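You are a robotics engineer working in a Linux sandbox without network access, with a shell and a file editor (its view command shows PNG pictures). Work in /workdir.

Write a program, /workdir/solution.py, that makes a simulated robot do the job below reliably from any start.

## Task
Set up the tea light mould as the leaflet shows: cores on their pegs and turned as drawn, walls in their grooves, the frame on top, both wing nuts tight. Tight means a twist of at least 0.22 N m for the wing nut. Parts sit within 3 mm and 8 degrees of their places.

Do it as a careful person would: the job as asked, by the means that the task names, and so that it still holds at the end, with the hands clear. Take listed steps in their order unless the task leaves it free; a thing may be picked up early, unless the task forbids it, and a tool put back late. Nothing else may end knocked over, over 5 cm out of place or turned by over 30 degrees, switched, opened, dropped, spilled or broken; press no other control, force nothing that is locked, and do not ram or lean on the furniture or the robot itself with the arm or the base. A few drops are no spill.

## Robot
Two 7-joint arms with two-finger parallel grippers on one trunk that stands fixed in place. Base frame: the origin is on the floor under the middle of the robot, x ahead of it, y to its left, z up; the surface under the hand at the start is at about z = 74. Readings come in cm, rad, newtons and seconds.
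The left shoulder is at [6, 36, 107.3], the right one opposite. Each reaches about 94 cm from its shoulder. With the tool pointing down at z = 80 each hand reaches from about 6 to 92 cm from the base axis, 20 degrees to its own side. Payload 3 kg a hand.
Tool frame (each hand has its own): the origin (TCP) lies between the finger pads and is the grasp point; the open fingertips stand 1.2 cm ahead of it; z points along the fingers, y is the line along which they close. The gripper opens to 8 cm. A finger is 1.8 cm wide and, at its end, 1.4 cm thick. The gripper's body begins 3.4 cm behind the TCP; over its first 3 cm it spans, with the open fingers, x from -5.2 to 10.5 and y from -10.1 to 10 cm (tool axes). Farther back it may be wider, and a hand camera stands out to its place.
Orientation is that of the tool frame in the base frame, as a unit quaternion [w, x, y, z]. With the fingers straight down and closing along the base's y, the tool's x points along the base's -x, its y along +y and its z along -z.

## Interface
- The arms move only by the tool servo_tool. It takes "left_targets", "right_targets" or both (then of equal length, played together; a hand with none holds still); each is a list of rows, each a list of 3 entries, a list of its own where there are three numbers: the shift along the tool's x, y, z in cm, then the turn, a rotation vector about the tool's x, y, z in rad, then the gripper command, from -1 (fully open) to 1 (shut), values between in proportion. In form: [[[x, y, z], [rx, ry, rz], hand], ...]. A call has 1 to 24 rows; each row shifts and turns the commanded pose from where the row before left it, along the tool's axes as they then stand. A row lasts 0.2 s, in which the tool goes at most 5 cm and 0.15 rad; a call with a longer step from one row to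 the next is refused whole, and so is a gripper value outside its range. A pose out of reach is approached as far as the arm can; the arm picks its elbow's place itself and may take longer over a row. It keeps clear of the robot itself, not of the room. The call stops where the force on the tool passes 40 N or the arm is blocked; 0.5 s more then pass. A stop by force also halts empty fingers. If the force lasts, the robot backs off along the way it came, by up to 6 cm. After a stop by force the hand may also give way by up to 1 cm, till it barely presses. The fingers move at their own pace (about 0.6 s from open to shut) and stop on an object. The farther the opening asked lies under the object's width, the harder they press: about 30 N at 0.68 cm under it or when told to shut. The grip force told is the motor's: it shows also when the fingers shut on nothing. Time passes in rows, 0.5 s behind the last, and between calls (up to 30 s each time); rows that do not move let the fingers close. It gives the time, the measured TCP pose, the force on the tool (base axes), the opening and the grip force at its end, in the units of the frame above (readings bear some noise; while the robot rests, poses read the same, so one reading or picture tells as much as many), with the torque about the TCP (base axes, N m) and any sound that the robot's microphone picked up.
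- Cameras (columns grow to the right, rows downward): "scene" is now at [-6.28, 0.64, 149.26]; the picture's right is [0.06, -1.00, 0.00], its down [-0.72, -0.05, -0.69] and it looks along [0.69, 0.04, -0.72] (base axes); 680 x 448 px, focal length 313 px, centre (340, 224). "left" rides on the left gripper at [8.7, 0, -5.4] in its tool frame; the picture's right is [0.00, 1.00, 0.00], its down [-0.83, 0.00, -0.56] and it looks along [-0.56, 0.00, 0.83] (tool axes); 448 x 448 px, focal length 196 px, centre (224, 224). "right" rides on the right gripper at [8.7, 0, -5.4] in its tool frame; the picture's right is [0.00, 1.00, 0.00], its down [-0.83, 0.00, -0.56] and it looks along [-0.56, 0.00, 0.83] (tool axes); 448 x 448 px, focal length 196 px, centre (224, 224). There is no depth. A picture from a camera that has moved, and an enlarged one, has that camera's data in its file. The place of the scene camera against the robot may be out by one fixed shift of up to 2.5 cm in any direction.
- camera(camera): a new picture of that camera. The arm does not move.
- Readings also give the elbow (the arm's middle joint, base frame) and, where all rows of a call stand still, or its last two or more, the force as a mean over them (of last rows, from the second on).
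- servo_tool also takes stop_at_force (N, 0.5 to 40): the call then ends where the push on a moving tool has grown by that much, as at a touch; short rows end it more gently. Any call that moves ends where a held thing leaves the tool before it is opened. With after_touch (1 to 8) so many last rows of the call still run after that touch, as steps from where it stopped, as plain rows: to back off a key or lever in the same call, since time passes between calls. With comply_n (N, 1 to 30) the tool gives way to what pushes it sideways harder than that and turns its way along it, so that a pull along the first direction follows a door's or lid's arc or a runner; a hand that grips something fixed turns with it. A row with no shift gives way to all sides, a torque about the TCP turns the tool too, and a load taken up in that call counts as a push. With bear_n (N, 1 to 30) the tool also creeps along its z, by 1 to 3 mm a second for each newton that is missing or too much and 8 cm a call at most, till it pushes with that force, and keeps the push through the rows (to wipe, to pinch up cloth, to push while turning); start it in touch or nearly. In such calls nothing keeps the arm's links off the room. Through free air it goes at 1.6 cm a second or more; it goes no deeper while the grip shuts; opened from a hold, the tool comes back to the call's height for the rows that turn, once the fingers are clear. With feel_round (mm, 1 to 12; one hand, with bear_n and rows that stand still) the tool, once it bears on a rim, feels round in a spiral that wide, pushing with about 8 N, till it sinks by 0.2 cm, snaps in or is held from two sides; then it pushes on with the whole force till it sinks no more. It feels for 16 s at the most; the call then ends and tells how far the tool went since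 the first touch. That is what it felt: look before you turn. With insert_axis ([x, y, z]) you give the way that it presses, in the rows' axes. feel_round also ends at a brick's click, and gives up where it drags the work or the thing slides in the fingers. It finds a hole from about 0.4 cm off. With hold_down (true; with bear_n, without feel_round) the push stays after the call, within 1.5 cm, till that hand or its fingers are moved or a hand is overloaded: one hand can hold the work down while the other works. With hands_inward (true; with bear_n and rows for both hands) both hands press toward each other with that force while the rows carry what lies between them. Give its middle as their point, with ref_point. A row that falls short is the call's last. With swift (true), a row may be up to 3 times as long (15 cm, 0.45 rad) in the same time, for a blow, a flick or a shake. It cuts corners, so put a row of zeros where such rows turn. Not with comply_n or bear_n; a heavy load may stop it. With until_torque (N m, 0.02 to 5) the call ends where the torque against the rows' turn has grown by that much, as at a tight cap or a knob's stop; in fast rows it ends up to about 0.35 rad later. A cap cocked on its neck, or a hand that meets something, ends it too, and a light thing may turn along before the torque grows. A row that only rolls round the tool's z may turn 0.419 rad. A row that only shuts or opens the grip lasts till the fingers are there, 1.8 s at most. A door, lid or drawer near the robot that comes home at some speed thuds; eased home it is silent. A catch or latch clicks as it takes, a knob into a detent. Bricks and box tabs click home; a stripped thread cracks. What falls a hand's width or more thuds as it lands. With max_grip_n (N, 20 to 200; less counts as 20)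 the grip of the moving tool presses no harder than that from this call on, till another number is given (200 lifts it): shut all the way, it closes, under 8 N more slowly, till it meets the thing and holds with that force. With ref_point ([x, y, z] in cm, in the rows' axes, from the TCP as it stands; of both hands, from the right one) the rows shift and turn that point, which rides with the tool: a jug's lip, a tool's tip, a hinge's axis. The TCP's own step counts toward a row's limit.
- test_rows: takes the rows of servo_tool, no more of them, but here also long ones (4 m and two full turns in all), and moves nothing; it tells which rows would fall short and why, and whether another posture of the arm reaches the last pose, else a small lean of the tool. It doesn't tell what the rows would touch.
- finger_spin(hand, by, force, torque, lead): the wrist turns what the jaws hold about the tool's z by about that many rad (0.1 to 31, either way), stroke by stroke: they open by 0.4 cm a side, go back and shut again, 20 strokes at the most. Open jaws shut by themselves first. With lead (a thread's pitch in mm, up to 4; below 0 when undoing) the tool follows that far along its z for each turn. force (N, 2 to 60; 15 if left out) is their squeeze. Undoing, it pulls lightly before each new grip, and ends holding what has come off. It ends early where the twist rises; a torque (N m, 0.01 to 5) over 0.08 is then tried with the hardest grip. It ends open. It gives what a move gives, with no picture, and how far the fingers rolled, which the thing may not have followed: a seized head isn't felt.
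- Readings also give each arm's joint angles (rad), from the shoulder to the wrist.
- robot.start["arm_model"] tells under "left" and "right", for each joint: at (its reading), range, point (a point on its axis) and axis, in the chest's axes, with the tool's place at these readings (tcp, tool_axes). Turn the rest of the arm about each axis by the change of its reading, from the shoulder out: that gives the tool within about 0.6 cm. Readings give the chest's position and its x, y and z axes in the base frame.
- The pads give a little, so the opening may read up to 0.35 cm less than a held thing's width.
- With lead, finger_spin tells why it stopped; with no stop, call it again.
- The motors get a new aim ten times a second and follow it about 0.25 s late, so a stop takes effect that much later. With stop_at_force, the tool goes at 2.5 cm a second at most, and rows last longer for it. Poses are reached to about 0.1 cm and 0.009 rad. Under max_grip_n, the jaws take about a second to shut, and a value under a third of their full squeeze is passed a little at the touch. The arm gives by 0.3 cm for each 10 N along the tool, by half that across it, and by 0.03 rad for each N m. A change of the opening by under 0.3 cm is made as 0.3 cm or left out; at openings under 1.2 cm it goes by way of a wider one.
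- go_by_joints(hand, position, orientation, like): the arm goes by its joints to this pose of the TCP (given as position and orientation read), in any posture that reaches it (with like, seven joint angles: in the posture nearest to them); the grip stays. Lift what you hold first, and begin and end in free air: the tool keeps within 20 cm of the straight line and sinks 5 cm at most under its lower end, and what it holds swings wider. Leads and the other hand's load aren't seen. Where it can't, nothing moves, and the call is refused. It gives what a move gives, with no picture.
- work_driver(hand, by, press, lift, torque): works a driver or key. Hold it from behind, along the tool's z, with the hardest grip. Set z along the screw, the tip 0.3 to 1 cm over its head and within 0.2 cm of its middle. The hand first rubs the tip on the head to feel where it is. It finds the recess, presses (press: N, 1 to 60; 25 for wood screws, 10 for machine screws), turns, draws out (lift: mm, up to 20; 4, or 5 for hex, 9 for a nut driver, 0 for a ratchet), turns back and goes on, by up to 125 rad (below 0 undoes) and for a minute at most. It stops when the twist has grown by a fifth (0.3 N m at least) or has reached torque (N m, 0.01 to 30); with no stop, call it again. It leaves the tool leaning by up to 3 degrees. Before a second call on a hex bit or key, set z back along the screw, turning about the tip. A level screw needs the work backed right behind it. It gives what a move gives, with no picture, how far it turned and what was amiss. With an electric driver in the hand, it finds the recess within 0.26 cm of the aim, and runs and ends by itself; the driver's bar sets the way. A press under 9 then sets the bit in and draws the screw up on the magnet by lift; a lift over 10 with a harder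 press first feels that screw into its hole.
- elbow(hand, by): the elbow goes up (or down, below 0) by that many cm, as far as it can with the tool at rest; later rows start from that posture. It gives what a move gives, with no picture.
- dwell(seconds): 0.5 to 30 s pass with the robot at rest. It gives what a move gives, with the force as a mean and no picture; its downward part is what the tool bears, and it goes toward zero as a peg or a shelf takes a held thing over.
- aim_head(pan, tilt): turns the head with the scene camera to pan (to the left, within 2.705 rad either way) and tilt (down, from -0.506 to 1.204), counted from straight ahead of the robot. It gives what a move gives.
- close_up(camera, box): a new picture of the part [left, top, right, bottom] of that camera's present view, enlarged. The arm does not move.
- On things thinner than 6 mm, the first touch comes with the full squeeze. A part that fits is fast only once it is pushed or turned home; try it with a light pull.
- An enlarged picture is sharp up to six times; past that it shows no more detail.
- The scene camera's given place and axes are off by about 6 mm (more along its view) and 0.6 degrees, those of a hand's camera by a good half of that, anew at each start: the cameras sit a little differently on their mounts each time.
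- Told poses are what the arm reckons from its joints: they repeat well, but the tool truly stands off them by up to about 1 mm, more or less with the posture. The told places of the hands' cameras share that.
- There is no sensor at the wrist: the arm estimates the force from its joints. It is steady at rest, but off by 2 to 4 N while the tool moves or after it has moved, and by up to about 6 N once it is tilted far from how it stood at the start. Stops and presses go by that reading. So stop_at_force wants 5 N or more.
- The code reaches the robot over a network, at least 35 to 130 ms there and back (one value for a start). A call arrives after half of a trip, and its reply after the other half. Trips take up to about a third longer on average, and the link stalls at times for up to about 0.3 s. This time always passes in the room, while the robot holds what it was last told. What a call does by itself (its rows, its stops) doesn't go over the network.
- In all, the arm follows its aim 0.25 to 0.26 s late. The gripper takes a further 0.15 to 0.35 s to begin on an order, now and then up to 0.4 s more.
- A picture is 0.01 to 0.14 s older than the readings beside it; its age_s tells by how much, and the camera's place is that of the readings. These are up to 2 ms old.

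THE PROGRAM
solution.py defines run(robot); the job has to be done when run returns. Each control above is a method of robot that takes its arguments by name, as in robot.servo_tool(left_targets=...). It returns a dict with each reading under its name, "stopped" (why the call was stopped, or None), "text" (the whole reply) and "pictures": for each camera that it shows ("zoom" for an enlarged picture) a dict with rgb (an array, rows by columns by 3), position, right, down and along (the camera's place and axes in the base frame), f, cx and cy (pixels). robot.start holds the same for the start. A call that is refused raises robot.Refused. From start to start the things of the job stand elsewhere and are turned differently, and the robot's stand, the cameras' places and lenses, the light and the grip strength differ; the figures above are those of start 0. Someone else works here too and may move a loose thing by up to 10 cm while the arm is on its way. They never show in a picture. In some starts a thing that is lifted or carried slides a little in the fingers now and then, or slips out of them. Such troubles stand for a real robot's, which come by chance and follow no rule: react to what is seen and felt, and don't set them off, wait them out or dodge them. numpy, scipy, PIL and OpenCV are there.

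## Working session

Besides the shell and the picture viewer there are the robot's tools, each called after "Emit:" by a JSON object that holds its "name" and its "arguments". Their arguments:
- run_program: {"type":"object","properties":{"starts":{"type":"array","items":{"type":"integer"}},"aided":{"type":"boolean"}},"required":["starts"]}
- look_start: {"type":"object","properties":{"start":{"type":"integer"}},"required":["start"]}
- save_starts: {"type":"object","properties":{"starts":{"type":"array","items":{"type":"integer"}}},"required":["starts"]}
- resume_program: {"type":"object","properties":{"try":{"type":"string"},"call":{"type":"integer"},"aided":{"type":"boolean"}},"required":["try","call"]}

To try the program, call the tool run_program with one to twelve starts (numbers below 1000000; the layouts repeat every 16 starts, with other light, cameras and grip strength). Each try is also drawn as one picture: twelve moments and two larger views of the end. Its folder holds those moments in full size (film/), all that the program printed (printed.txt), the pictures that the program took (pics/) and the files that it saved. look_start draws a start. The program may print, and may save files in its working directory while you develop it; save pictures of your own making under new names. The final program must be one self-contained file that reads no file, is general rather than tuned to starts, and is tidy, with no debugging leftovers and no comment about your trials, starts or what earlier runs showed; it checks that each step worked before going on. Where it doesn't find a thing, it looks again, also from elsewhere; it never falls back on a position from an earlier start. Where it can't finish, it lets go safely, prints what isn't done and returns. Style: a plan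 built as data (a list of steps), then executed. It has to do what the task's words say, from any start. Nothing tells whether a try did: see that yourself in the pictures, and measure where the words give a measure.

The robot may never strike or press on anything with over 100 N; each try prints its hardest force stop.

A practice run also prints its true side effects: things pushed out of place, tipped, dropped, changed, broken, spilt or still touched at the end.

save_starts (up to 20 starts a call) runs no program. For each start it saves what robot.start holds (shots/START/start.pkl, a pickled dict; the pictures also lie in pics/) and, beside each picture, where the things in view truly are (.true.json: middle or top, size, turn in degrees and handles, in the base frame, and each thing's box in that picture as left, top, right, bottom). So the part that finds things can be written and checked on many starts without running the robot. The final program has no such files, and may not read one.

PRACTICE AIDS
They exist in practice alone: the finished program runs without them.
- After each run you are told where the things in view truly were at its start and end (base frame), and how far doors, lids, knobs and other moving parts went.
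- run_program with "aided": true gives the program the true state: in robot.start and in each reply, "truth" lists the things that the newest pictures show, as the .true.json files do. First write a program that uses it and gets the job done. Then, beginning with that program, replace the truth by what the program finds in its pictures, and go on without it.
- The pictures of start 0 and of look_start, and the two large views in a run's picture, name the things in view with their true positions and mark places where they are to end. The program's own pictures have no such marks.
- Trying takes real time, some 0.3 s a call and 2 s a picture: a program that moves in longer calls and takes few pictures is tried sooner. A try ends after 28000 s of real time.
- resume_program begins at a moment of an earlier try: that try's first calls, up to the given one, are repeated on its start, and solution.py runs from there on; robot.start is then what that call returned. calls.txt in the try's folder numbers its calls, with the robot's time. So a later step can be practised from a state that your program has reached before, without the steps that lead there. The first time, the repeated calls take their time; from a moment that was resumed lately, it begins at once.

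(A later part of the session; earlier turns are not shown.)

```bash
cd /workdir; for s in 0 14 5 1; do echo == $s; grep -E "mount|GRID|TROUBLE|Error" runs/031_start$s/log.txt | cut -c1-220; done
```

```text
== 0
 121 mount left [ 0.18 -0.04 -0.67 -0.14  0.15 -0.04] base [76.61 14.81 74.8 ] yaw -89.51
 156 mount right [-0.38  0.09  0.78  0.08 -0.53  0.09] base [76.76 14.85 74.82] yaw -89.65
 288 GRID left tool x in seat [-0.82 -0.58 -0.01]
 313 GRID 0.16 [1.03 1.03 1.03 1.01 1.03]
 333 GRID 0.08 [0.93 0.94 0.98 1.02 1.04]
 346 GRID 0 [0.87 0.88 0.97 1.01 1.03]
 361 GRID -0.08 [0.49 0.61 0.62 0.65 0.89]
 375 GRID -0.16 [0.92 1.02 0.92 0.89 0.87]
 387 GRID yaw [0.89 0.96 0.93 1.  ]
 387 GRID {'stopped': None, 'text': 'every row is in reach', 'every row is in reach': '', 'truth': [{'name': 'mould base', 'centre': [76.6, 14.6, 78.8], 'size': [27.0, 10.8, 8.0], 'yaw': -89.0, 'tilt': 0, 'foot_top_z': [
    raise RuntimeError('stop')
RuntimeError: stop
== 14
 109 mount right [ 0.27 -0.43 -0.06 -0.24  0.34 -0.16] base [47.3  -9.09 74.8 ] yaw 87.84
 142 mount left [ 0.17 -0.1   0.23 -0.29  0.56 -0.26] base [47.22 -9.22 74.84] yaw 88.63
 341 GRID right tool x in seat [-1.    0.02 -0.02]
 358 GRID 0.16 [0.56 0.55 0.96 1.04 1.06]
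 372 GRID 0.08 [0.65 0.52 0.97 1.06 1.07]
 386 GRID 0 [0.91 0.97 0.99 1.03 1.05]
 399 GRID -0.08 [1.01 1.04 0.99 1.04 1.06]
 412 GRID -0.16 [1.04 1.05 1.03 1.07 1.05]
 423 GRID yaw [0.98 0.97 1.05 1.01]
 423 GRID {'stopped': None, 'text': 'every row is in reach', 'every row is in reach': '', 'truth': [{'name': 'mould base', 'centre': [47.2, -9.3, 78.8], 'size': [27.0, 10.8, 8.0], 'yaw': 87.0, 'tilt': 0, 'foot_top_z': [7
    raise RuntimeError('stop')
RuntimeError: stop
== 5
 124 mount left [-0.25 -0.16  0.43  0.1   0.24 -0.44] base [65.49  0.06 74.8 ] yaw -89.41
 156 mount right [-0.23 -0.04 -0.15  0.09 -0.11  0.05] base [65.39 -0.01 74.84] yaw -90.26
 289 GRID right tool x in seat [ 0.83 -0.56 -0.02]
 317 GRID 0.16 [1.   0.99 0.98 0.98 0.97]
 336 GRID 0.08 [1.   1.   0.98 1.   0.96]
 350 GRID 0 [0.99 0.98 0.97 0.97 0.97]
 365 GRID -0.08 [0.97 0.96 0.98 0.95 0.92]
 381 GRID -0.16 [0.97 0.97 0.96 0.94 0.9 ]
 394 GRID yaw [0.97 0.97 0.96 0.98]
 394 GRID {'stopped': None, 'text': 'every row is in reach', 'every row is in reach': '', 'truth': [{'name': 'mould base', 'centre': [65.6, 0.0, 78.8], 'size': [27.0, 10.8, 8.0], 'yaw': -90.0, 'tilt': 0, 'foot_top_z': [7
    raise RuntimeError('stop')
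RuntimeError: stop
== 1
 116 mount left [-0.13 -0.08  0.59  0.04 -0.15 -0.3 ] base [51.35  9.97 74.81] yaw -89.31
 147 mount right [ 0.04 -0.1   0.81 -0.05 -0.27  0.22] base [51.22 10.   74.83] yaw -89.74
 282 GRID left tool x in seat [ 0.78 -0.62 -0.02]
 311 GRID 0.16 [1.06 1.05 0.98 1.03 1.02]
 332 GRID 0.08 [1.04 1.06 0.93 0.99 0.98]
 348 GRID 0 [1.04 0.97 0.95 0.55 0.89]
 364 GRID -0.08 [1.04 0.99 0.93 0.49 0.91]
 380 GRID -0.16 [1.03 0.97 0.95 0.87 0.91]
 393 GRID yaw [0.85 0.94 0.95 0.93]
 393 GRID {'stopped': None, 'text': 'every row is in reach', 'every row is in reach': '', 'truth': [{'name': 'mould base', 'centre': [51.2, 9.9, 78.8], 'size': [27.0, 10.8, 8.0], 'yaw': -89.0, 'tilt': 0, 'foot_top_z': [7
    raise RuntimeError('stop')
RuntimeError: stop
```

```bash
cd /workdir && ls && wc -l src/* && cat src/a_geometry.py src/b_parts.py
```

```text
_sol.py
build.py
cat_im.py
corr3.pkl
d1.py
d2.py
d3.py
d4.py
dev.py
dev_cp.py
dev_ik.py
dev_nut.py
dev_run.py
dev_x.py
dims.py
dv.py
lib0.py
log.txt
mkcp.py
mont.py
off.py
pics
runs
shots
solution.py
src
start0
sub.py
summ.sh
survey
t1.py
t_cal.py
t_dims.py
t_dims2.py
t_g.py
t_ik.py
t_loc.py
t_plan.py
t_route.py
t_scan.py
t_survey.py
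tab.py
vt.py
   218 src/a_geometry.py
   255 src/b_parts.py
   367 src/c_vision.py
   220 src/d_world.py
   244 src/e_arm.py
   329 src/f_planner.py
   537 src/g_job.py
   139 src/y_plan.py
  2309 total
import contextlib
import itertools

import cv2
import numpy as np
from scipy.spatial import ConvexHull, cKDTree
from scipy.spatial.transform import Rotation

# ---------------------------------------------------------------- poses (cm, rad)

X, Y, Z = np.eye(3)
CHANCE = np.random.default_rng(1)


def unit(v):
    v = np.asarray(v, float)
    return v / np.maximum(np.linalg.norm(v, axis=-1, keepdims=True), 1e-12)


def turn(vector):
    return Rotation.from_rotvec(vector).as_matrix()


def turn_vector(R):
    return Rotation.from_matrix(R).as_rotvec()


def pose(p=(0, 0, 0), R=np.eye(3)):
    """A 4 x 4 pose, or a stack of them."""
    T = np.zeros(np.broadcast_shapes(np.shape(p)[:-1], np.shape(R)[:-2]) + (4, 4))
    T[..., :3, :3], T[..., :3, 3], T[..., 3, 3] = R, p, 1
    return T


def inverse(T):
    R = np.swapaxes(T[..., :3, :3], -1, -2)
    return pose(-(R @ T[..., :3, 3:])[..., 0], R)


def apply(T, points):
    moved = np.atleast_2d(points) @ np.swapaxes(T[..., :3, :3], -1, -2) + T[..., None, :3, 3]
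    return moved if np.ndim(points) > 1 else moved[..., 0, :]


def shifted(T, by):
    return pose(T[..., :3, 3] + by, T[..., :3, :3])


def backed(T, by):
    """T drawn back along its own z."""
    return shifted(T, -by * T[..., :3, 2])


def nudged(T, step):
    """T shifted by step[:3] and turned about its own origin by step[3:], in the outer axes."""
    return pose(T[:3, 3] + step[:3], turn(step[3:]) @ T[:3, :3])


def difference(A, B):
    """The step that nudges B into A."""
    return np.r_[A[:3, 3] - B[:3, 3], turn_vector(A[:3, :3] @ B[:3, :3].T)]


def apart(A, B):
    """Distance and angle between two poses."""
    step = difference(A, B)
    return np.linalg.norm(step[:3]), np.linalg.norm(step[3:])


def between(A, B, step, angle):
    """Poses on the straight way from A to B, without A, at most a step and an angle apart."""
    way = difference(B, A)
    count = int(max(1, np.ceil(np.linalg.norm(way[:3]) / step), np.ceil(np.linalg.norm(way[3:]) / angle)))
    return [nudged(A, way * k / count) for k in range(1, count + 1)]


def swing(a, b):
    """The least turn that takes direction a into direction b."""
    return Rotation.align_vectors([b], [a])[0].as_matrix()


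def distinct(rotations, symmetries, angle):
    """Indices of those rotations that differ by the angle from all before, up to the symmetries."""
    keep, left = [], np.ones(len(rotations), bool)
    for i, R in enumerate(rotations):
        if left[i]:
            keep.append(i)
            trace = np.einsum("nij,sij->ns", rotations, R @ symmetries).max(1)
            left &= trace < 1 + 2 * np.cos(angle)
    return keep


# ---------------------------------------------------------------- solids


def box(x0, x1, y0, y1, z0, z1):
    return np.array(list(itertools.product((x0, x1), (y0, y1), (z0, z1))), float)


def prism(outline, *heights):
    return np.array([(x, y, z) for x, y in outline for z in heights], float)


def circle(radius, count=16, x=0.0, y=0.0):
    a = np.arange(count) * 2 * np.pi / count
    return np.c_[x + radius * np.cos(a), y + radius * np.sin(a)]


def rounded(x0, x1, y0, y1, r):
    centres = itertools.product((x0 + r, x1 - r), (y0 + r, y1 - r))
    return np.vstack([circle(r, 12, x, y) for x, y in centres])


def mirrored(pieces, *axes):
    for axis in axes:
        pieces = pieces + [p * (1 - 2 * axis) for p in pieces]
    return pieces


def spaced(a, b, step):
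    count = max(1, int(round(np.linalg.norm(b - a) / step)))
    return a + np.outer((np.arange(count) + 0.5) / count, b - a)


def thinned(points, cell):
    """One point out of each cell of a grid, the first that lies in it."""
    return points[np.unique(np.floor(points / cell), axis=0, return_index=True)[1]]


class Solid:
    """A union of convex pieces, with points along the edges that a camera can see.

    marks are closed outlines drawn on a face, given as (corners, the face's normal).
    """

    def __init__(self, pieces, marks=(), bevel=0.0, step=0.25):
        hulls = [ConvexHull(piece) for piece in pieces]
        self.pieces = [h.points[h.vertices] for h in hulls]
        self.planes = [np.unique(h.equations.round(6), axis=0) for h in hulls]
        self.corners = np.vstack(self.pieces)
        self.low, self.high = self.corners.min(0), self.corners.max(0)
        self.middle = (self.low + self.high) / 2
        self.radius = np.linalg.norm(self.corners - self.middle, axis=1).max()
        rows = []
        for h in hulls:
            for i, neighbours in enumerate(h.neighbors):
                for j in neighbours[neighbours > i]:
                    n1, n2 = h.equations[i, :3], h.equations[j, :3]
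                    if n1 @ n2 < 0.9999:
                        a, b = h.points[np.intersect1d(h.simplices[i], h.simplices[j])]
                        cut = bevel * (max(abs(n1[2]), abs(n2[2])) > 0.99)
                        rows += [np.r_[p, unit(b - a), n1, n2, cut] for p in spaced(a, b, step)]
        rows = np.array(rows)
        out = np.ones(len(rows), bool)
        for n in (rows[:, 6:9], rows[:, 9:12]):
            out &= self.distance(rows[:, :3] + 0.02 * n) > 0.005
        rows = list(rows[out])
        for corners, n in marks:
            for a, b in zip(corners, np.roll(corners, 1, axis=0)):
                rows += [np.r_[p, unit(b - a), n, n, -1] for p in spaced(a, b, step)]
        rows = np.array(rows)
        self.p, self.t, self.n1, self.n2 = np.split(rows[:, :12], 4, axis=1)
        self.bevel = np.maximum(rows[:, 12], 0)
        self.marked = rows[:, 12] < 0
        self.sharp = (np.sum(self.n1 * self.n2, axis=1) < 0.5) | self.marked
        faces = [spaced(p, c, 4 * step) for h in hulls for a, b, c in h.points[h.simplices]
                 for p in spaced(a, b, 4 * step)]
        skin = np.vstack([thinned(np.vstack([self.corners, self.p]), 1.5 * step),
                          thinned(np.vstack(faces), 4 * step)])
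        self.skin = skin[self.distance(skin) > -0.01]

    def distance(self, points):
        """A lower bound of the distance from the solid, below zero inside."""
        return np.min([(points @ q[:, :3].T + q[:, 3]).max(-1) for q in self.planes], axis=0)

    def room(self, poses, points, most=3.0):
        """How far the solid stays from the points at each of the poses, up to a limit."""
        room = np.full(len(poses), most)
        if len(poses):
            middles = apply(poses, self.middle)
            low, high = middles.min(0) - self.radius - most, middles.max(0) + self.radius + most
            points = points[np.all((points > low) & (points < high), axis=1)].astype(np.float32)
        for first in range(0, len(poses), 100):
            local = apply(inverse(poses[first:first + 100]).astype(np.float32), points)
            near = np.ones(local.shape[:2], bool)
            for k in range(3):
                near &= (local[..., k] > self.low[k] - most) & (local[..., k] < self.high[k] + most)
            np.minimum.at(room, first + np.nonzero(near)[0], self.distance(local[near]))
        return room

    def hides(self, eye, points, grow=0.0):
        """Which of the points lie behind the solid, seen from the eye."""
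        hidden = np.zeros(len(points), bool)
        for q in self.planes:
            start = q[:, :3] @ eye + q[:, 3] - grow
            rate = (points - eye) @ q[:, :3].T
            cut = -start / np.where(np.abs(rate) < 1e-9, 1e-9, rate)
            enter = np.where(rate <= -1e-9, cut, 0).max(1)
            leave = np.where(rate > -1e-9, cut, 1).min(1)
            hidden |= np.maximum(enter, 0) < np.minimum(leave, 1)
        return hidden

    def edges(self, eye):
        """The edges in sight: points, outward normals, and which are outline and which marks."""
        sight = unit(eye - self.p)
        a, b = np.sum(self.n1 * sight, axis=1), np.sum(self.n2 * sight, axis=1)
        outline = (a > 0) != (b > 0)
        keep = outline | (self.sharp & (np.minimum(a, b) > 0.1))
        keep &= np.abs(np.sum(self.t * sight, axis=1)) < 0.97
        keep[keep] = ~self.hides(eye, self.p[keep], -0.01)
        p, t, n1, n2, cut = (v[keep] for v in (self.p, self.t, self.n1, self.n2, self.bevel))
        outline = outline[keep]
        m = unit(np.cross(t, sight[keep]))
        m *= np.where(np.sum(m * (n1 + n2), axis=1) < 0, -1, 1)[:, None]
        least = np.minimum(np.sum(m * n1, axis=1), np.sum(m * n2, axis=1))
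        p = p - cut[:, None] * np.where(outline[:, None], m * least[:, None], (n1 + n2) / 2)
        return p, m, outline, self.marked[keep]

# ---------------------------------------------------------------- the hand (tool axes)

FINGER = Solid([
    box(-0.9, 0.9, 0, 1.42, -0.7, 1.2),
    np.vstack([box(-0.9, 0.9, 0, 1.42, -0.8, -0.7), box(-1.05, 1.05, 1.0, 2.5, -2.6, -2.5)]),
    box(-1.05, 1.05, 1.0, 2.5, -3.6, -2.5),
], step=0.3)
PALM = Solid([
    box(-2, 2, -10.1, 10.1, -10.7, -3.45),
    box(-5.25, -2, -1.3, 1.3, -8.3, -4.55),
    np.array([(x, y, z) for x, z in ((10.7, -7), (9.2, -5.05), (7, -6.55), (8.95, -8.35))
              for y in (-1.3, 1.3)]),
    box(2, 9, -0.8, 0.8, -10, -7.3),
    prism(circle(4.6, 8), -16, -10),
    prism(circle(3, 8, 4.3, 4.3), -14.6, -10.5),
], step=0.8)
PAD_SIDE, PAD_BACK, PAD_TIP = 0.9, -0.7, 1.05
FULL_GAP = 8.0
DOWN = turn(np.pi * Y)
CAMERA = pose((8.7, 0, -5.4), turn(-0.594 * Y) @ np.c_[Y, -X, Z])
CAMERA_FOCUS, CAMERA_SIZE = 196.0, 448


def finger_poses(tool, gap):
    half = np.multiply.outer(np.asarray(gap) / 2, Y)
    return [tool @ pose(half), tool @ pose(-half, turn(np.pi * Z))]


# ---------------------------------------------------------------- the parts

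TABLE_TOP, BOARD_TOP = 74.0, 74.8
BASE_TOP, FRAME_TOP, STUD_TOP, STUD_X = 1.6, 6.6, 8.0, 11.95
PITCH = 0.1


def grasps(axis, centre, width, patch, depths, slides=(0,), cost=0.0):
    """(tool pose, width, cost) for each way to close along the axis on two opposite patches.

    patch holds their half sizes, along the part's z and across it.
    """
    axis, centre = np.asarray(axis, float), np.asarray(centre, float)
    up = Z if abs(axis[2]) < 0.5 else Y
    across = np.cross(axis, up)
    spots = np.array([centre + a * patch[0] * up + b * patch[1] * across
                      for a in np.linspace(-1, 1, 21) for b in np.linspace(-1, 1, 21)])
    found = []
    for angle in np.radians(np.arange(0, 360, 15)):
        back = np.cos(angle) * up + np.sin(angle) * across
        rim = min(patch[0] / (abs(np.cos(angle)) + 1e-6), patch[1] / (abs(np.sin(angle)) + 1e-6))
        R = np.c_[np.cross(back, axis), axis, -back]
        for depth, slide in itertools.product(depths, sorted({*slides, *np.negative(slides)})):
            tool = pose(centre + (rim - depth) * back + slide * R[:, 0], R)
            x, _, z = apply(inverse(tool), spots).T
            hold = np.minimum(PAD_SIDE - np.abs(x), np.minimum(PAD_TIP - z, z - PAD_BACK)).max()
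            if hold > 0.3:
                price = cost + 3 * (0.9 - hold) + 0.4 * (max(depths) - depth) + 0.3 * abs(slide)
                found += [(tool, width, price), (tool @ pose(R=turn(np.pi * Z)), width, price)]
    return found


class Kind:
    """A sort of thing: its shape and colour, how it may lie and how it may be held.

    alike are the turns about its pivot that leave its outline as it is, and fits those of them
    that also leave it fit for its place. plain is its shape without what is sunk or slender.
    """

    def __init__(self, name, colour, solid, holds=(), alike=(), fits=(), pivot=None, plain=None,
                 movable=True, shiny=False):
        self.name, self.colour, self.solid, self.shiny = name, colour, solid, shiny
        self.plain = solid if plain is None else Solid([plain])
        self.pivot = solid.middle if pivot is None else np.asarray(pivot, float)
        self.alike, self.fits = self.group(alike), self.group(fits)
        self.variants = self.alike[distinct(self.alike[:, :3, :3], self.fits[:, :3, :3], 0.1)]
        self.rests = self.stable_rests() if movable else [np.eye(3)]
        if holds:
            tools, widths, costs = (np.array(v) for v in zip(*holds))
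            outlook = solid.distance(apply(tools, CAMERA[:3, 3]))
            costs = costs + 2 * np.maximum(0, 4 - outlook)
            free = (PALM.room(tools, solid.skin, 0.5) > 0.3) & (outlook > 2)
            for T in finger_poses(tools, widths + 0.5):
                free &= FINGER.room(T, solid.skin, 0.5) > 0
            self.grasps, self.widths, self.costs = tools[free], widths[free], costs[free]
            turns = np.vstack([R @ self.alike[:, :3, :3] for R in self.rests])
            turns = turns[np.unique(turns[:, 2].round(2), axis=0, return_index=True)[1]]
            self.set_downs = sorted(turns, key=self.upset)

    def upset(self, R):
        """The angle by which a turn leaves it off upright."""
        return np.arccos(np.clip((R @ self.fits[:, :3, :3])[:, 2, 2].max(), -1, 1))

    def group(self, generators):
        members = np.eye(3)[None]
        for vector in generators:
            count = round(2 * np.pi / np.linalg.norm(vector))
            members = np.concatenate([turn(k * vector) @ members for k in range(count)])
        return pose(self.pivot, members) @ pose(-self.pivot)

    def stable_rests(self):
        """The turns with which it stays lying on a level top, upright first."""
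        solid = self.solid
        inner = np.random.default_rng(0).uniform(solid.low, solid.high, (20000, 3))
        weight = inner[solid.distance(inner) < 0].mean(0)
        faces = np.unique(ConvexHull(solid.corners).equations.round(4), axis=0)
        depth = -(faces[:, :3] @ weight + faces[:, 3])
        ups = []
        for i in np.argsort(faces[:, 2]):
            leans = unit(faces[i, :3] + 0.08 * np.pad(circle(1, 8), ((0, 0), (0, 1)))
                         @ swing(Z, faces[i, :3]).T)
            under = np.argmax(leans @ faces[:, :3].T / depth, axis=1)
            new = all((self.alike[:, :3, :3] @ up @ -faces[i, :3]).max() < 0.99 for up in ups)
            if new and np.all(faces[under, :3] @ faces[i, :3] > 0.999):
                ups.append(-unit(faces[i, :3]))
        return [swing(up, Z) for up in ups]

    def lying(self, rotations, x, y, floor):
        """Poses with these turns, the pivot over x, y and the lowest point on the floor."""
        poses = pose(R=rotations) @ pose(-self.pivot)
        lift = floor - apply(poses, self.solid.corners)[..., 2].min(-1)
        return shifted(poses, np.stack(np.broadcast_arrays(x, y, lift), -1))


def base_kind():
    plate = rounded(-13.5, 13.5, -5.38, 5.38, 0.55)
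    end = np.vstack([plate[plate[:, 0] > 0], [(10.58, 5.38), (10.58, -5.38)]])
    stud = np.vstack([prism(circle(0.3, 16, STUD_X), 1.4, STUD_TOP - 0.18),
                      prism(circle(0.21, 16, STUD_X), STUD_TOP)])
    peg = np.vstack([box(-0.4, 0.4, -0.4, 0.4, 1.4, 2.4), box(-0.35, 0.35, -0.35, 0.35, 1.5, 2.6)])
    pieces = [prism(plate, 0, 1.1), box(-12.5, 12.5, -2.44, 2.44, 0.9, BASE_TOP)]
    pieces += mirrored([box(-12.5, 12.5, 3.765, 5.38, 0.1, BASE_TOP)], Y)
    pieces += mirrored([prism(end, 0.1, BASE_TOP), stud], X) + [peg + x * X for x in (-6, 0, 6)]
    stripe = prism([(-4.5, -4.3), (4.5, -4.3), (4.5, -5.1), (-4.5, -5.1)], BASE_TOP)
    solid = Solid(pieces, [(stripe, Z)], bevel=0.05)
    return Kind("mould base", "grey", solid, alike=[np.pi * Z], plain=prism(plate, 0, BASE_TOP),
                movable=False)


def core_kind(name, colour, pieces, bites, alike, fits):
    """bites are (direction in degrees, cost) of the lines along which the jaws may close."""
    socket = prism([(-0.44, -0.44), (0.44, -0.44), (0.44, 0.44), (-0.44, 0.44)], 0)
    solid = Solid([prism(p, 0, 2.7) for p in pieces], [(socket, -Z)], bevel=0.06, step=0.15)
    holds = []
    for degrees, cost in bites:
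        R = turn(np.radians(degrees) * Z)
        along, across, _ = (solid.corners @ R).T
        ends = [across[along > along.max() - 0.03], across[along < along.min() + 0.03]]
        middle = (max(e.min() for e in ends) + min(e.max() for e in ends)) / 2
        centre = R @ [(along.max() + along.min()) / 2, middle, 1.35]
        patch = (1.35, max(0.05, min(np.ptp(e) for e in ends) / 2))
        holds += grasps(R[:, 0], centre, np.ptp(along), patch, (-0.45, 0, 0.6, 1.1), (0, 0.4), cost)
    return Kind(name, colour, solid, holds, alike + [np.pi * Y], fits, pivot=(0, 0, 1.35))


def star_kind():
    ray = np.array([(0.07, 1.726), (0.595, 0.82), (0.3, -0.3)])
    ray = np.vstack(mirrored([ray], X[:2]))
    pieces = [ray @ turn(0.4 * np.pi * k * Z)[:2, :2] for k in range(5)]
    bites = [(90 + 72 * k, 0) for k in range(5)] + [(72 * k, 2.5) for k in range(5)]
    return core_kind("star core", "yellow", pieces, bites, [0.4 * np.pi * Z], [])


def heart_kind():
    lobe = np.array([(0.03, -1.58), (0.69, -1.08), (1.18, -0.56), (1.5, -0.06), (1.62, 0.29),
                     (1.66, 0.5), (1.62, 0.96), (1.56, 1.11), (1.3, 1.43), (0.93, 1.58),
                     (0.71, 1.58), (0.52, 1.52), (0.19, 1.3), (-0.01, 1.06), (-0.03, -1.58)])
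    bites = [(0, 0), (90, 0.5), (45, 2.5), (135, 2.5)]
    return core_kind("heart core", "pink", mirrored([lobe], X[:2]), bites, [], [])


def hexagon_kind():
    bites = [(30 + 60 * k, 0) for k in range(3)] + [(60 * k, 2.5) for k in range(3)]
    return core_kind("hexagon core", "green", [circle(1.69, 6)], bites, [np.pi / 3 * Z], [np.pi * Z])


def wall_kind():
    cuts = [-10.5] + [x + side for x in (-9, -3, 3, 9) for side in (-0.55, 0.55)] + [10.5]
    pieces = [box(-10.5, 10.5, -0.6, 0.2, 0, 4.5)]
    pieces += [box(a, b, -0.6, 0.6, 0, 4.5) for a, b in zip(cuts[::2], cuts[1::2])]
    holds = grasps(Y, (0, 0, 2.25), 1.2, (2.25, 2), (-0.3, 0.05, 0.8), (0, 1.2))
    holds += grasps(Z, (0, 0, 2.25), 4.5, (0.6, 2), (-0.2, 0.3), cost=1)
    for x in (-6, 6):
        holds += grasps(Y, (x, 0, 2.25), 1.2, (2.25, 2), (-0.3, 0.05, 0.8), cost=3)
        holds += grasps(Z, (x, 0, 2.25), 4.5, (0.6, 2), (-0.2, 0.3), cost=3)
    return Kind("grooved wall", "grey", Solid(pieces, bevel=0.05), holds, [np.pi * Z, np.pi * Y],
                [np.pi * Y], plain=np.vstack(pieces))


def cross_kind():
    solid = Solid([box(-0.5, 0.5, -2.85, 2.85, 0, 4)], bevel=0.06, step=0.15)
    holds = grasps(X, (0, 0, 2), 1.0, (2, 2.85), (-0.45, -0.15, 0.6), (0, 0.8, 1.4))
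    for z in (0.7, 2, 3.3):
        holds += grasps(Y, (0, 0, z), 5.7, (0.7, 0.5), (-0.6, -0.3, 0.1, 0.6), (0, 0.5), cost=1.5)
    for y in (-2, 0, 2):
        holds += grasps(Z, (0, y, 2), 4.0, (0.8, 0.5), (-0.6, -0.3, 0.1), (0, 0.5), cost=2)
    flips = [np.pi * Z, np.pi * X]
    return Kind("cross wall", "blue", solid, holds, flips, flips)


def frame_kind():
    end = rounded(0, 10.5, -3.68, 3.68, 0.3)
    end = np.vstack([end[end[:, 0] > 1], [(8.52, 3.68), (8.52, -3.68)]])
    pieces = mirrored([box(-10, 10, 2.51, 3.68, 0, 1)], Y)
    pieces += mirrored([prism(end, 0, 1), prism(rounded(8.7, 13.2, -1.65, 1.65, 0.3), 0, 1)], X)
    holes = [(prism(circle(0.43, 12, x), z), n) for x in (-STUD_X, STUD_X) for z, n in ((0, -Z), (1, Z))]
    holds = []
    for x, side in itertools.product((0, -3, 3, -6, 6), (0, -1, 1)):
        width, cost = (1.2, 1.0) if side else (7.4, 0.0)
        holds += grasps(Y, (x, 3.1 * side, 0.5), width, (0.5, 1), (-0.3,), cost=cost + 0.4 * abs(x))
    flips = [np.pi * Z, np.pi * X]
    return Kind("clamp frame", "grey", Solid(pieces, holes, bevel=0.05), holds, flips, flips)


def nut_kind():
    wing = [(0.7, 0.22), (1.2, 0.4), (1.89, 1.29), (1.83, 1.88), (1.4, 2.05), (0.92, 1.78), (0.58, 1)]
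    wing = np.array([(x, y, z) for x, z in wing for y in (-0.18, 0.18)])
    hub = prism(circle(0.755, 24), 0, 1) @ turn(np.pi / 24 * Z)
    bore = [(prism(circle(0.34, 16), z), n) for z, n in ((0, -Z), (1, Z))]
    solid = Solid([hub] + mirrored([wing], X), bore, bevel=0.04, step=0.1)
    holds = grasps(X, (0, 0, 1.55), 3.72, (0.25, 0.18), (-0.45, -0.2, 0.1), (0, 0.4))
    holds += grasps(Z, (0, 0, 0.88), 1.76, (0.45, 0.3), (-0.3, -0.1, 0.1), cost=6)
    for x in (-1.5, 1.5):
        holds += grasps(Y, (x, 0, 1.5), 0.36, (0.4, 0.3), (-0.5, -0.2), (0, 0.4), cost=7)
    kind = Kind("wing nut", "grey", solid, holds, [np.pi * Z], [np.pi * Z], shiny=True)
    kind.set_downs = kind.set_downs[:1]
    return kind


def tip_pinches(at):
    """Grasps on the wing tips of a lying nut, with the fingers just off its floor.

    The first finger to touch may roll the nut, so the pads also cover a tip that has sunk.
    """
    tips = apply(at, np.array([(-1.89, 0, 1.33), (1.89, 0, 1.33)]))
    floor, axis = apply(at, NUT.solid.corners)[:, 2].min(), unit(at[:3, 0] * (1, 1, 0))
    tips = np.vstack([tips, np.minimum(tips, (np.inf, np.inf, floor + 0.4))])
    found = []
    for side, pitch in itertools.product((axis, -axis), np.arange(-0.8, 0.85, 0.1)):
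        R = turn(pitch * side) @ np.c_[np.cross(Z, side), side, -Z]
        height = floor + 0.1 - (FINGER.pieces[0] @ R[2]).min()
        spots = np.r_[tips.mean(0)[:2], height] + np.outer(np.linspace(-1, 1, 41), np.cross(Z, side))
        x, _, z = np.moveaxis((tips - spots[:, None]) @ R, -1, 0)
        aside = PAD_SIDE - np.abs(x).max(-1)
        hold = np.minimum(aside - 0.1, FINGER.high[2] - z.max(-1)) + 0.1 * aside
        if hold.max() > 0.05 and abs(at[2, 0]) < 0.35:
            found.append((inverse(at) @ pose(spots[hold.argmax()], R), 3.68, 5 * (0.45 - hold.max())))
    return found


BASE, WALL, CROSS, FRAME, NUT = base_kind(), wall_kind(), cross_kind(), frame_kind(), nut_kind()
STAR, HEART, HEXAGON = star_kind(), heart_kind(), hexagon_kind()
BOARD = Kind("work board", "purple", Solid([box(-41, 41, -17, 17, 0, 0.8)], step=1.0),
             alike=[np.pi * Z], fits=[np.pi * Z], movable=False)
LEAFLET = Kind("leaflet", "grey", Solid([np.vstack([box(-21, 21, -9.65, 9.65, 0, 0.01),
                                                    box(-21, 21, -0.1, 0.1, 26.4, 26.5)])], step=0.6),
               alike=[np.pi * Z], fits=[np.pi * Z], movable=False)
```

```bash
cd /workdir && cat src/c_vision.py
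```

```text
# ---------------------------------------------------------------- pictures

# Colours as (log red / green, log blue / green), in light and in shade.
SHADES = [("purple", 0.1, 0.29), ("wood", 0.11, -0.2), ("grey", 0.01, 0.02), ("wood", 0.2, -0.45),
          ("pink", 0.36, 0.14), ("pink", 0.8, 0.2), ("blue", -0.4, 0.36), ("blue", -1.0, 0.5),
          ("yellow", 0.08, -0.7), ("yellow", 0.25, -1.4), ("green", -0.45, -0.2),
          ("orange", 0.55, -0.55)]


def chroma(rgb):
    return np.log((rgb[..., [0, 2]] + 4) / (rgb[..., 1:2] + 4))


def colour_cast(picture):
    """The shift of a camera's colours that shows most of the board, the table and grey at once."""
    seen = chroma(cv2.GaussianBlur(np.asarray(picture["rgb"], np.float32), (0, 0), 1)).reshape(-1, 2)
    shifts, score = np.linspace(-0.305, 0.305, 62), 0
    for (_, a, b), width in zip(SHADES, (2, 3, 5)):
        counts = np.histogram2d(*seen.T, bins=(shifts + a, shifts + b))[0]
        score = score + np.log(cv2.GaussianBlur(counts, (0, 0), width) + 1)
    return shifts[list(np.unravel_index(score.argmax(), score.shape))] + 0.005


def in_sight(eye, points, bodies, grow=0.0):
    """Which of the points none of the bodies hides."""
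    clear = np.ones(len(points), bool)
    if len(points):
        middle = points.mean(0)
        size = np.linalg.norm(points - middle, axis=1).max() + grow
        for solid, at in bodies:
            way, to = middle - eye, apply(at, solid.middle) - eye
            if np.linalg.norm(to - way * np.clip(to @ way / (way @ way), 0, 1)) < size + solid.radius:
                back = inverse(at)
                clear &= ~solid.hides(apply(back, eye), apply(back, points), grow)
    return clear


class Thing:
    """Something of a known kind at a pose in the room."""

    def __init__(self, kind, at):
        self.kind, self.pose = kind, at
        self.forget_socket()

    def forget_socket(self):
        """A core that looks alike from several sides may hide its socket in any of these turns."""
        self.socket_seen = len(self.kind.variants) <= 2

    @property
    def middle(self):
        return apply(self.pose, self.kind.pivot)

    @property
    def skin(self):
        return apply(self.pose, self.kind.solid.skin)

    @property
    def body(self):
        return self.kind.solid, self.pose


class View:
    """A picture with its camera's pose, and the bodies known to stand in front of the camera."""

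    def __init__(self, picture, cast, mount=np.eye(4), bodies=()):
        self.rgb = np.asarray(picture["rgb"], np.float32)
        axes = np.c_[picture["right"], picture["down"], picture["along"]]
        self.told = pose(picture["position"], Rotation.from_matrix(axes).as_matrix())
        self.pose = self.told @ mount
        self.f, self.centre = picture["f"], np.array([picture["cx"], picture["cy"]]) - 0.5
        self.size = np.array(self.rgb.shape[1::-1])
        self.bodies = list(bodies)
        self.blurs, self.drawn = {}, {}
        smooth = self.blurred(0.7)
        colours = chroma(smooth) - np.float32(cast)
        self.shade = np.argmin([np.sum((colours - np.float32(s[1:])) ** 2, -1) for s in SHADES], axis=0)
        self.shade[smooth.min(-1) > 240] = [s[0] for s in SHADES].index("grey")
        self.lit = smooth.max(-1) > 25

    @property
    def eye(self):
        return self.pose[:3, 3]

    def blurred(self, sigma):
        sigma = 2 ** (round(2 * np.log2(sigma)) / 2)
        if sigma not in self.blurs:
            self.blurs[sigma] = cv2.GaussianBlur(self.rgb, (0, 0), sigma)
        return self.blurs[sigma]

    def mask(self, colour):
        return np.array([s[0] == colour for s in SHADES])[self.shade] & self.lit

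    def project(self, points):
        """Pixels of the points, and the pixels to a cm there (0 behind the camera)."""
        local = apply(inverse(self.pose), points)
        scale = self.f / np.maximum(local[..., 2], 0.5)
        return self.centre + local[..., :2] * scale[..., None], scale * (local[..., 2] > 0.5)

    def shows(self, points, border=0):
        uv, scale = self.project(points)
        return (scale > 0) & np.all((uv >= border) & (uv <= self.size - 1 - border), axis=-1)

    def sample(self, image, points):
        """The image at the points, 0 where they lie outside it."""
        u, v = np.clip(self.project(points)[0].round(), 0, self.size - 1).astype(int).T
        return image[v, u] * self.shows(points)

    def onto(self, pixels, height):
        """Where the pixels' rays meet a level plane."""
        rays = np.c_[(pixels - self.centre) / self.f, np.ones(len(pixels))] @ self.pose[:3, :3].T
        return self.eye + rays * (height - self.eye[2]) / np.minimum(rays[:, 2:], -1e-3)

    def silhouette(self, bodies, grow=0.0):
        image = np.zeros(self.rgb.shape[:2], np.uint8)
        for solid, at in bodies:
            for piece in solid.pieces:
                uv, scale = self.project(apply(at, piece))
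                if scale.any():
                    hull = cv2.convexHull(np.round(16 * uv.clip(-5000, 5000)).astype(np.int32))
                    cv2.fillConvexPoly(image, hull, 1, shift=4)
                    if grow:
                        width = int(np.clip(2 * grow * np.median(scale), 1, 60))
                        cv2.polylines(image, [hull], True, 1, width, shift=4)
        return image > 0

    def known_edges(self, things):
        """The pixels near the edges that the things show."""
        key = b"".join(t.pose.tobytes() for t in things)
        if key not in self.drawn:
            image = np.zeros(self.rgb.shape[:2], np.uint8)
            for thing in things:
                points = apply(thing.pose, thing.kind.solid.edges(apply(inverse(thing.pose), self.eye))[0])
                points = points[self.shows(points)]
                points = points[self.clear(points, [t.body for t in things if t is not thing], 0)]
                for uv, scale in zip(*self.project(points)):
                    cv2.circle(image, tuple(uv.round().astype(int).tolist()), int(2 + 0.16 * scale), 1, -1)
            self.drawn = {key: image > 0}
        return self.drawn[key]

    def clear(self, points, others=(), grow=0.08):
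        return in_sight(self.eye, points, self.bodies + list(others), grow)


# ---------------------------------------------------------------- fitting shapes to pictures


class Edges:
    """The edges of a posed solid in a view, each point matched with the nearest step in colour.

    miss is how far (cm) each point must move along its normal to lie on that step.
    """

    def __init__(self, view, solid, at, reach, others=()):
        p, m, outline, marked = solid.edges(apply(inverse(at), view.eye))
        p, m = apply(at, p), m @ at[:3, :3].T
        uv, scale = view.project(p)
        span = np.maximum(reach * scale, 2.0)
        keep = view.shows(p, span[:, None])
        keep[keep] = view.clear(p[keep], others)
        p, m, uv, scale, span = (v[keep] for v in (p, m, uv, scale, span))
        self.p, self.m, self.scale, self.outline, self.marked = p, m, scale, outline[keep], marked[keep]
        self.miss, self.found = np.zeros(len(p)), np.zeros(len(p), bool)
        if not len(p):
            return
        across = (m @ view.pose[:3, :3])[:, :2]
        slant, across = np.linalg.norm(across, axis=1), unit(across)
        k = np.linspace(-1.25, 1.25, 31)
        sigma = max(0.7, np.median(span) / 12)
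        profile = 0
        for aside in (-1.5, 0, 1.5):
            middle = uv + aside * across[:, ::-1] * (1, -1)
            xy = (middle[:, None] + across[:, None] * np.outer(span, k)[..., None]).astype(np.float32)
            profile = profile + cv2.remap(view.blurred(sigma), xy, None, cv2.INTER_CUBIC,
                                          borderMode=cv2.BORDER_REPLICATE) / 3
        slope = np.linalg.norm(profile[:, 2:] - profile[:, :-2], axis=2) * 6 / span[:, None]
        peak = (slope[:, 1:-1] > slope[:, :-2]) & (slope[:, 1:-1] >= slope[:, 2:])
        score = np.sqrt(slope[:, 1:-1]) * peak * np.exp(-1.2 * k[2:-2] ** 2)
        j, i = score.argmax(1) + 1, np.arange(len(p))
        a, b, c = slope[i, j - 1], slope[i, j], slope[i, j + 1]
        self.miss = (k[j + 1] + (a - c) / np.minimum(a - 2 * b + c, -1e-6) / 24) * span * slant / scale
        self.found = (score.max(1) > 0) & (b * max(1, sigma) > 5)

    @property
    def support(self):
        return self.found * np.exp(-(self.miss / np.hypot(0.05, 0.8 / self.scale)) ** 2)


def spread(across, up, tilt, yaw):
    """How sure a pose is beforehand, as a weight for each of its six steps."""
    return np.diag(1 / np.array([across, across, up, tilt, tilt, yaw]) ** 2)


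def fit(solid, at, views, weights, reaches, others=(), prior=None, mount=None):
    """The pose that lays the solid's edges on the pictures' edges, kept near the prior one.

    Given the mount of the views' camera, this is corrected too and returned after the pose.
    """
    centred = pose(solid.middle)
    prior = at if prior is None else prior
    for reach in reaches:
        rows, misses, sure = [], [], []
        for view in views:
            e = Edges(view, solid, at, reach, others)
            p, m = e.p[e.found], e.m[e.found]
            own = m @ view.pose[:3, :3]
            rows.append(np.c_[m, np.cross(p - apply(at, solid.middle), m),
                              -own, np.cross(own, apply(inverse(view.pose), p))])
            misses.append(e.miss[e.found])
            sure.append(0.3 / (0.02 ** 2 + 1 / e.scale[e.found] ** 2))
        count = 6 if mount is None else 12
        A, miss, sure = np.vstack(rows)[:, :count], np.concatenate(misses), np.concatenate(sure)
        W = np.diag(np.r_[np.zeros(6), [4.0] * 3, [1e4] * 3])[:count, :count]
        W[:6, :6] = weights
        off = difference(at @ centred, prior @ centred)
        if mount is not None:
            off = np.r_[off, difference(mount, np.eye(4))]
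        step = np.zeros(count)
        for _ in range(5):
            w = sure / (1 + ((miss - A @ step) / (0.4 * reach)) ** 2) ** 2
            step = np.linalg.solve(A.T @ (A * w[:, None]) + W, A.T @ (w * miss) - W @ off)
        at = nudged(at @ centred, step[:6]) @ inverse(centred)
        if mount is not None:
            mount = mount @ pose(step[6:9], turn(step[9:]))
            for view in views:
                view.pose = view.told @ mount
    return at if mount is None else (at, mount)


class Match:
    """How well a kind at a pose agrees with the views."""

    def __init__(self, kind, at, views, others=()):
        self.pose = at
        support, marks, filled = [], [], []
        for view in views:
            e = Edges(view, kind.solid, at, 0.1, others)
            support.append(e.support)
            marks.append(e.support[e.marked])
            inner = e.p[e.outline] - e.m[e.outline] * np.maximum(0.12, 1.5 / e.scale[e.outline, None])
            filled.append(view.sample(view.mask(kind.colour), inner))
        support, marks, filled = (np.concatenate(v) for v in (support, marks, filled))
        self.edges = support.sum() / (len(support) + 10)
        self.colour = filled.sum() / (len(filled) + 5)
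        self.evidence = np.sum(support - 0.4) + 4 * np.sum(marks - 0.5)
        self.marks = marks.sum() / (len(marks) + 3)
        self.score = self.edges * (0.5 + 0.5 * max(self.colour, 0.6 * kind.shiny))


def outline_slopes(view, colour, things, near, step):
    """Maps of the rims of a colour's patches that the known things leave unexplained.

    The first holds the rim's outward normal as a complex number. Where the colour tells nothing, in
    front of known things of that colour, the second holds the squared normal of any edge.
    """
    mask = cv2.morphologyEx(view.mask(colour).astype(np.float32), cv2.MORPH_OPEN, np.ones((3, 3)))
    sigma = np.clip(0.7 * step * view.project(near)[1], 0.8, 20)
    soft = cv2.GaussianBlur(mask, (0, 0), sigma)
    slope = cv2.Sobel(soft, -1, 1, 0) + 1j * cv2.Sobel(soft, -1, 0, 1)
    hand = view.silhouette(view.bodies, grow=0.5 * step + 0.1)
    hand |= view.silhouette([t.body for t in things if t.kind is LEAFLET and colour == "grey"], grow=1.5)
    blind = view.silhouette([t.body for t in things if t.kind.colour == colour], grow=0.5 * step + 0.1)
    bright = np.log(view.blurred(1.0).sum(-1) + 30)
    edge = cv2.Sobel(bright, -1, 1, 0) + 1j * cv2.Sobel(bright, -1, 0, 1)
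    edge = edge ** 2 / (np.abs(edge) ** 2 + 0.04) * ~view.known_edges(things)
    edge = cv2.GaussianBlur(np.dstack([edge.real, edge.imag]), (0, 0), sigma) @ [1, 1j] * max(1, 0.5 * sigma)
    edge *= (blind & ~hand) / (1 + np.abs(edge))
    maps = [-slope * sigma * 0.31 * ~(blind | hand)] + [1.5 * edge] * bool(edge.any())
    return [np.pad(m.astype(np.complex64), 1) for m in maps]


def sweep(solid, poses, offsets, views, slopes, count=48):
    """For each pose and each offset from it, how well the outline lies on the maps' rims."""
    parallel = np.sum(np.abs(solid.t @ solid.t.T) > 0.99, axis=1)
    draw = np.random.default_rng(0).exponential(size=len(parallel)) * parallel ** 0.7
    pick = np.argsort(draw + 1e6 * solid.marked)[:6 * count]
    p, t, n1, n2 = solid.p[pick], solid.t[pick], solid.n1[pick], solid.n2[pick]
    total = np.zeros((len(poses), len(offsets)), np.float32)
    for view, maps in zip(views, slopes):
        shifts = (offsets @ view.pose[:3, :3]).astype(np.float32)
        for first in range(0, len(poses), 32):
            seen = inverse(view.pose) @ poses[first:first + 32]
            sight = inverse(seen)[:, None, :3, 3] - p
            outline = (np.sum(sight * n1, -1) > 0) != (np.sum(sight * n2, -1) > 0)
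            k = np.argsort(~outline, axis=1, kind="stable")[:, :count]
            m = np.cross(t[k], np.take_along_axis(sight, k[..., None], 1))
            m *= np.sign(np.sum(m * (n1 + n2)[k], -1, keepdims=True))
            m = unit((m @ np.swapaxes(seen[:, :3, :3], 1, 2))[..., :2]) @ [1, -1j]
            used = np.take_along_axis(outline, k, 1)
            share = used / (used.sum(1, keepdims=True) + 1)
            local = apply(seen, p[k]).astype(np.float32)
            x, y, z = (local[..., i, None] + shifts[:, i] for i in range(3))
            scale = np.float32(view.f) / np.maximum(z, 0.5)
            u = np.clip(x * scale + np.float32(view.centre[0] + 1.5), 0, view.size[0] + 1).astype(np.int32)
            v = np.clip(y * scale + np.float32(view.centre[1] + 1.5), 0, view.size[1] + 1).astype(np.int32)
            pixels = v * (view.size[0] + 2) + u
            for power, image in enumerate(maps, 1):
                normals = (share * m ** power).astype(np.complex64)
                total[first:first + 32] += (normals[:, None] @ image.ravel()[pixels])[:, 0].real
    return total


def lattice(*halves, step):
    axes = [np.arange(-round(h / step), round(h / step) + 1) * step for h in halves]
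    return np.array(list(itertools.product(*axes)))


def resting_turns(kind, step):
    """The kind's rests at every heading, so finely that no corner is farther off than the step."""
    count = int(np.ceil(2 * np.pi * kind.solid.radius / step / 12)) * 12
    turns = np.array([turn(2 * np.pi * k / count * Z) @ R for R in kind.rests for k in range(count)])
    return turns[distinct(turns, kind.alike[:, :3, :3], 1.2 * np.pi / count)]


def best_poses(kind, poses, offsets, scores, count):
    """The best scoring poses that are not the same over again, with their scores."""
    found = []
    for i in np.argsort(-scores.max(1))[:30 * count]:
        at = shifted(poses[i], offsets[scores[i].argmax()])
        if len(found) < count and all(mismatch(kind, at, other) > 0.9 for other, _ in found):
            found.append((at, scores[i].max()))
    return found


def mismatch(kind, A, B, turns=None):
    """How far the kind's corners lie apart at most between two poses, up to its symmetry."""
    corners = box(*np.c_[kind.solid.low, kind.solid.high].ravel())
    turns = kind.alike if turns is None else turns
    return np.linalg.norm(apply(A @ turns, corners) - apply(B, corners), axis=-1).max(-1).min()


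def jostled(kind, at, width, count):
    """Poses turned at random about the pivot, so that the corners move by about the width."""
    half = (kind.solid.high - kind.solid.low) / 2
    vectors = CHANCE.normal(size=(count, 3)) * width / np.hypot(np.roll(half, 1), np.roll(half, 2))
    return at @ pose(kind.pivot, turn(vectors)) @ pose(-kind.pivot)


def refined(kind, at, views, others, weights, reach=0.35, prior=None):
    reaches = [r for r in (0.7, 0.5, 0.35, 0.25, 0.17, 0.12, 0.08) if r <= reach]
    at = fit(kind.solid, at, views, weights, reaches, others, prior)
    return Match(kind, at, views, others)


def tracked(kind, at, views, others, weights, starts=()):
    """The match of a thing that should be near the pose; if that is poor, other starts are tried."""
    best = max((refined(kind, at, views, others, weights, reach) for reach in (0.17, 0.5)),
               key=lambda m: m.edges)
    for start in starts:
        if best.edges < 0.84:
            match = refined(kind, start, views, others, weights, 0.25)
            best = match if match.edges > best.edges + 0.03 else best
    return best


def strayed(at, axes, steps):
    """The pose after each of the steps, which are shifts and turns in the given axes, least first."""
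    steps = sorted(steps, key=np.count_nonzero)
    return [axes @ pose(step[:3], turn(step[3:])) @ inverse(axes) @ at for step in steps if any(step)]


def best_variant(kind, at, views, others, like):
    """Of the poses with this outline, the one whose details the views bear out.

    Where they do not tell, it is the one most like the given pose.
    """
    matches = [Match(kind, at @ v, views, others) for v in kind.alike]
    return max(matches, key=lambda m: m.evidence - apart(m.pose, like)[1])
```

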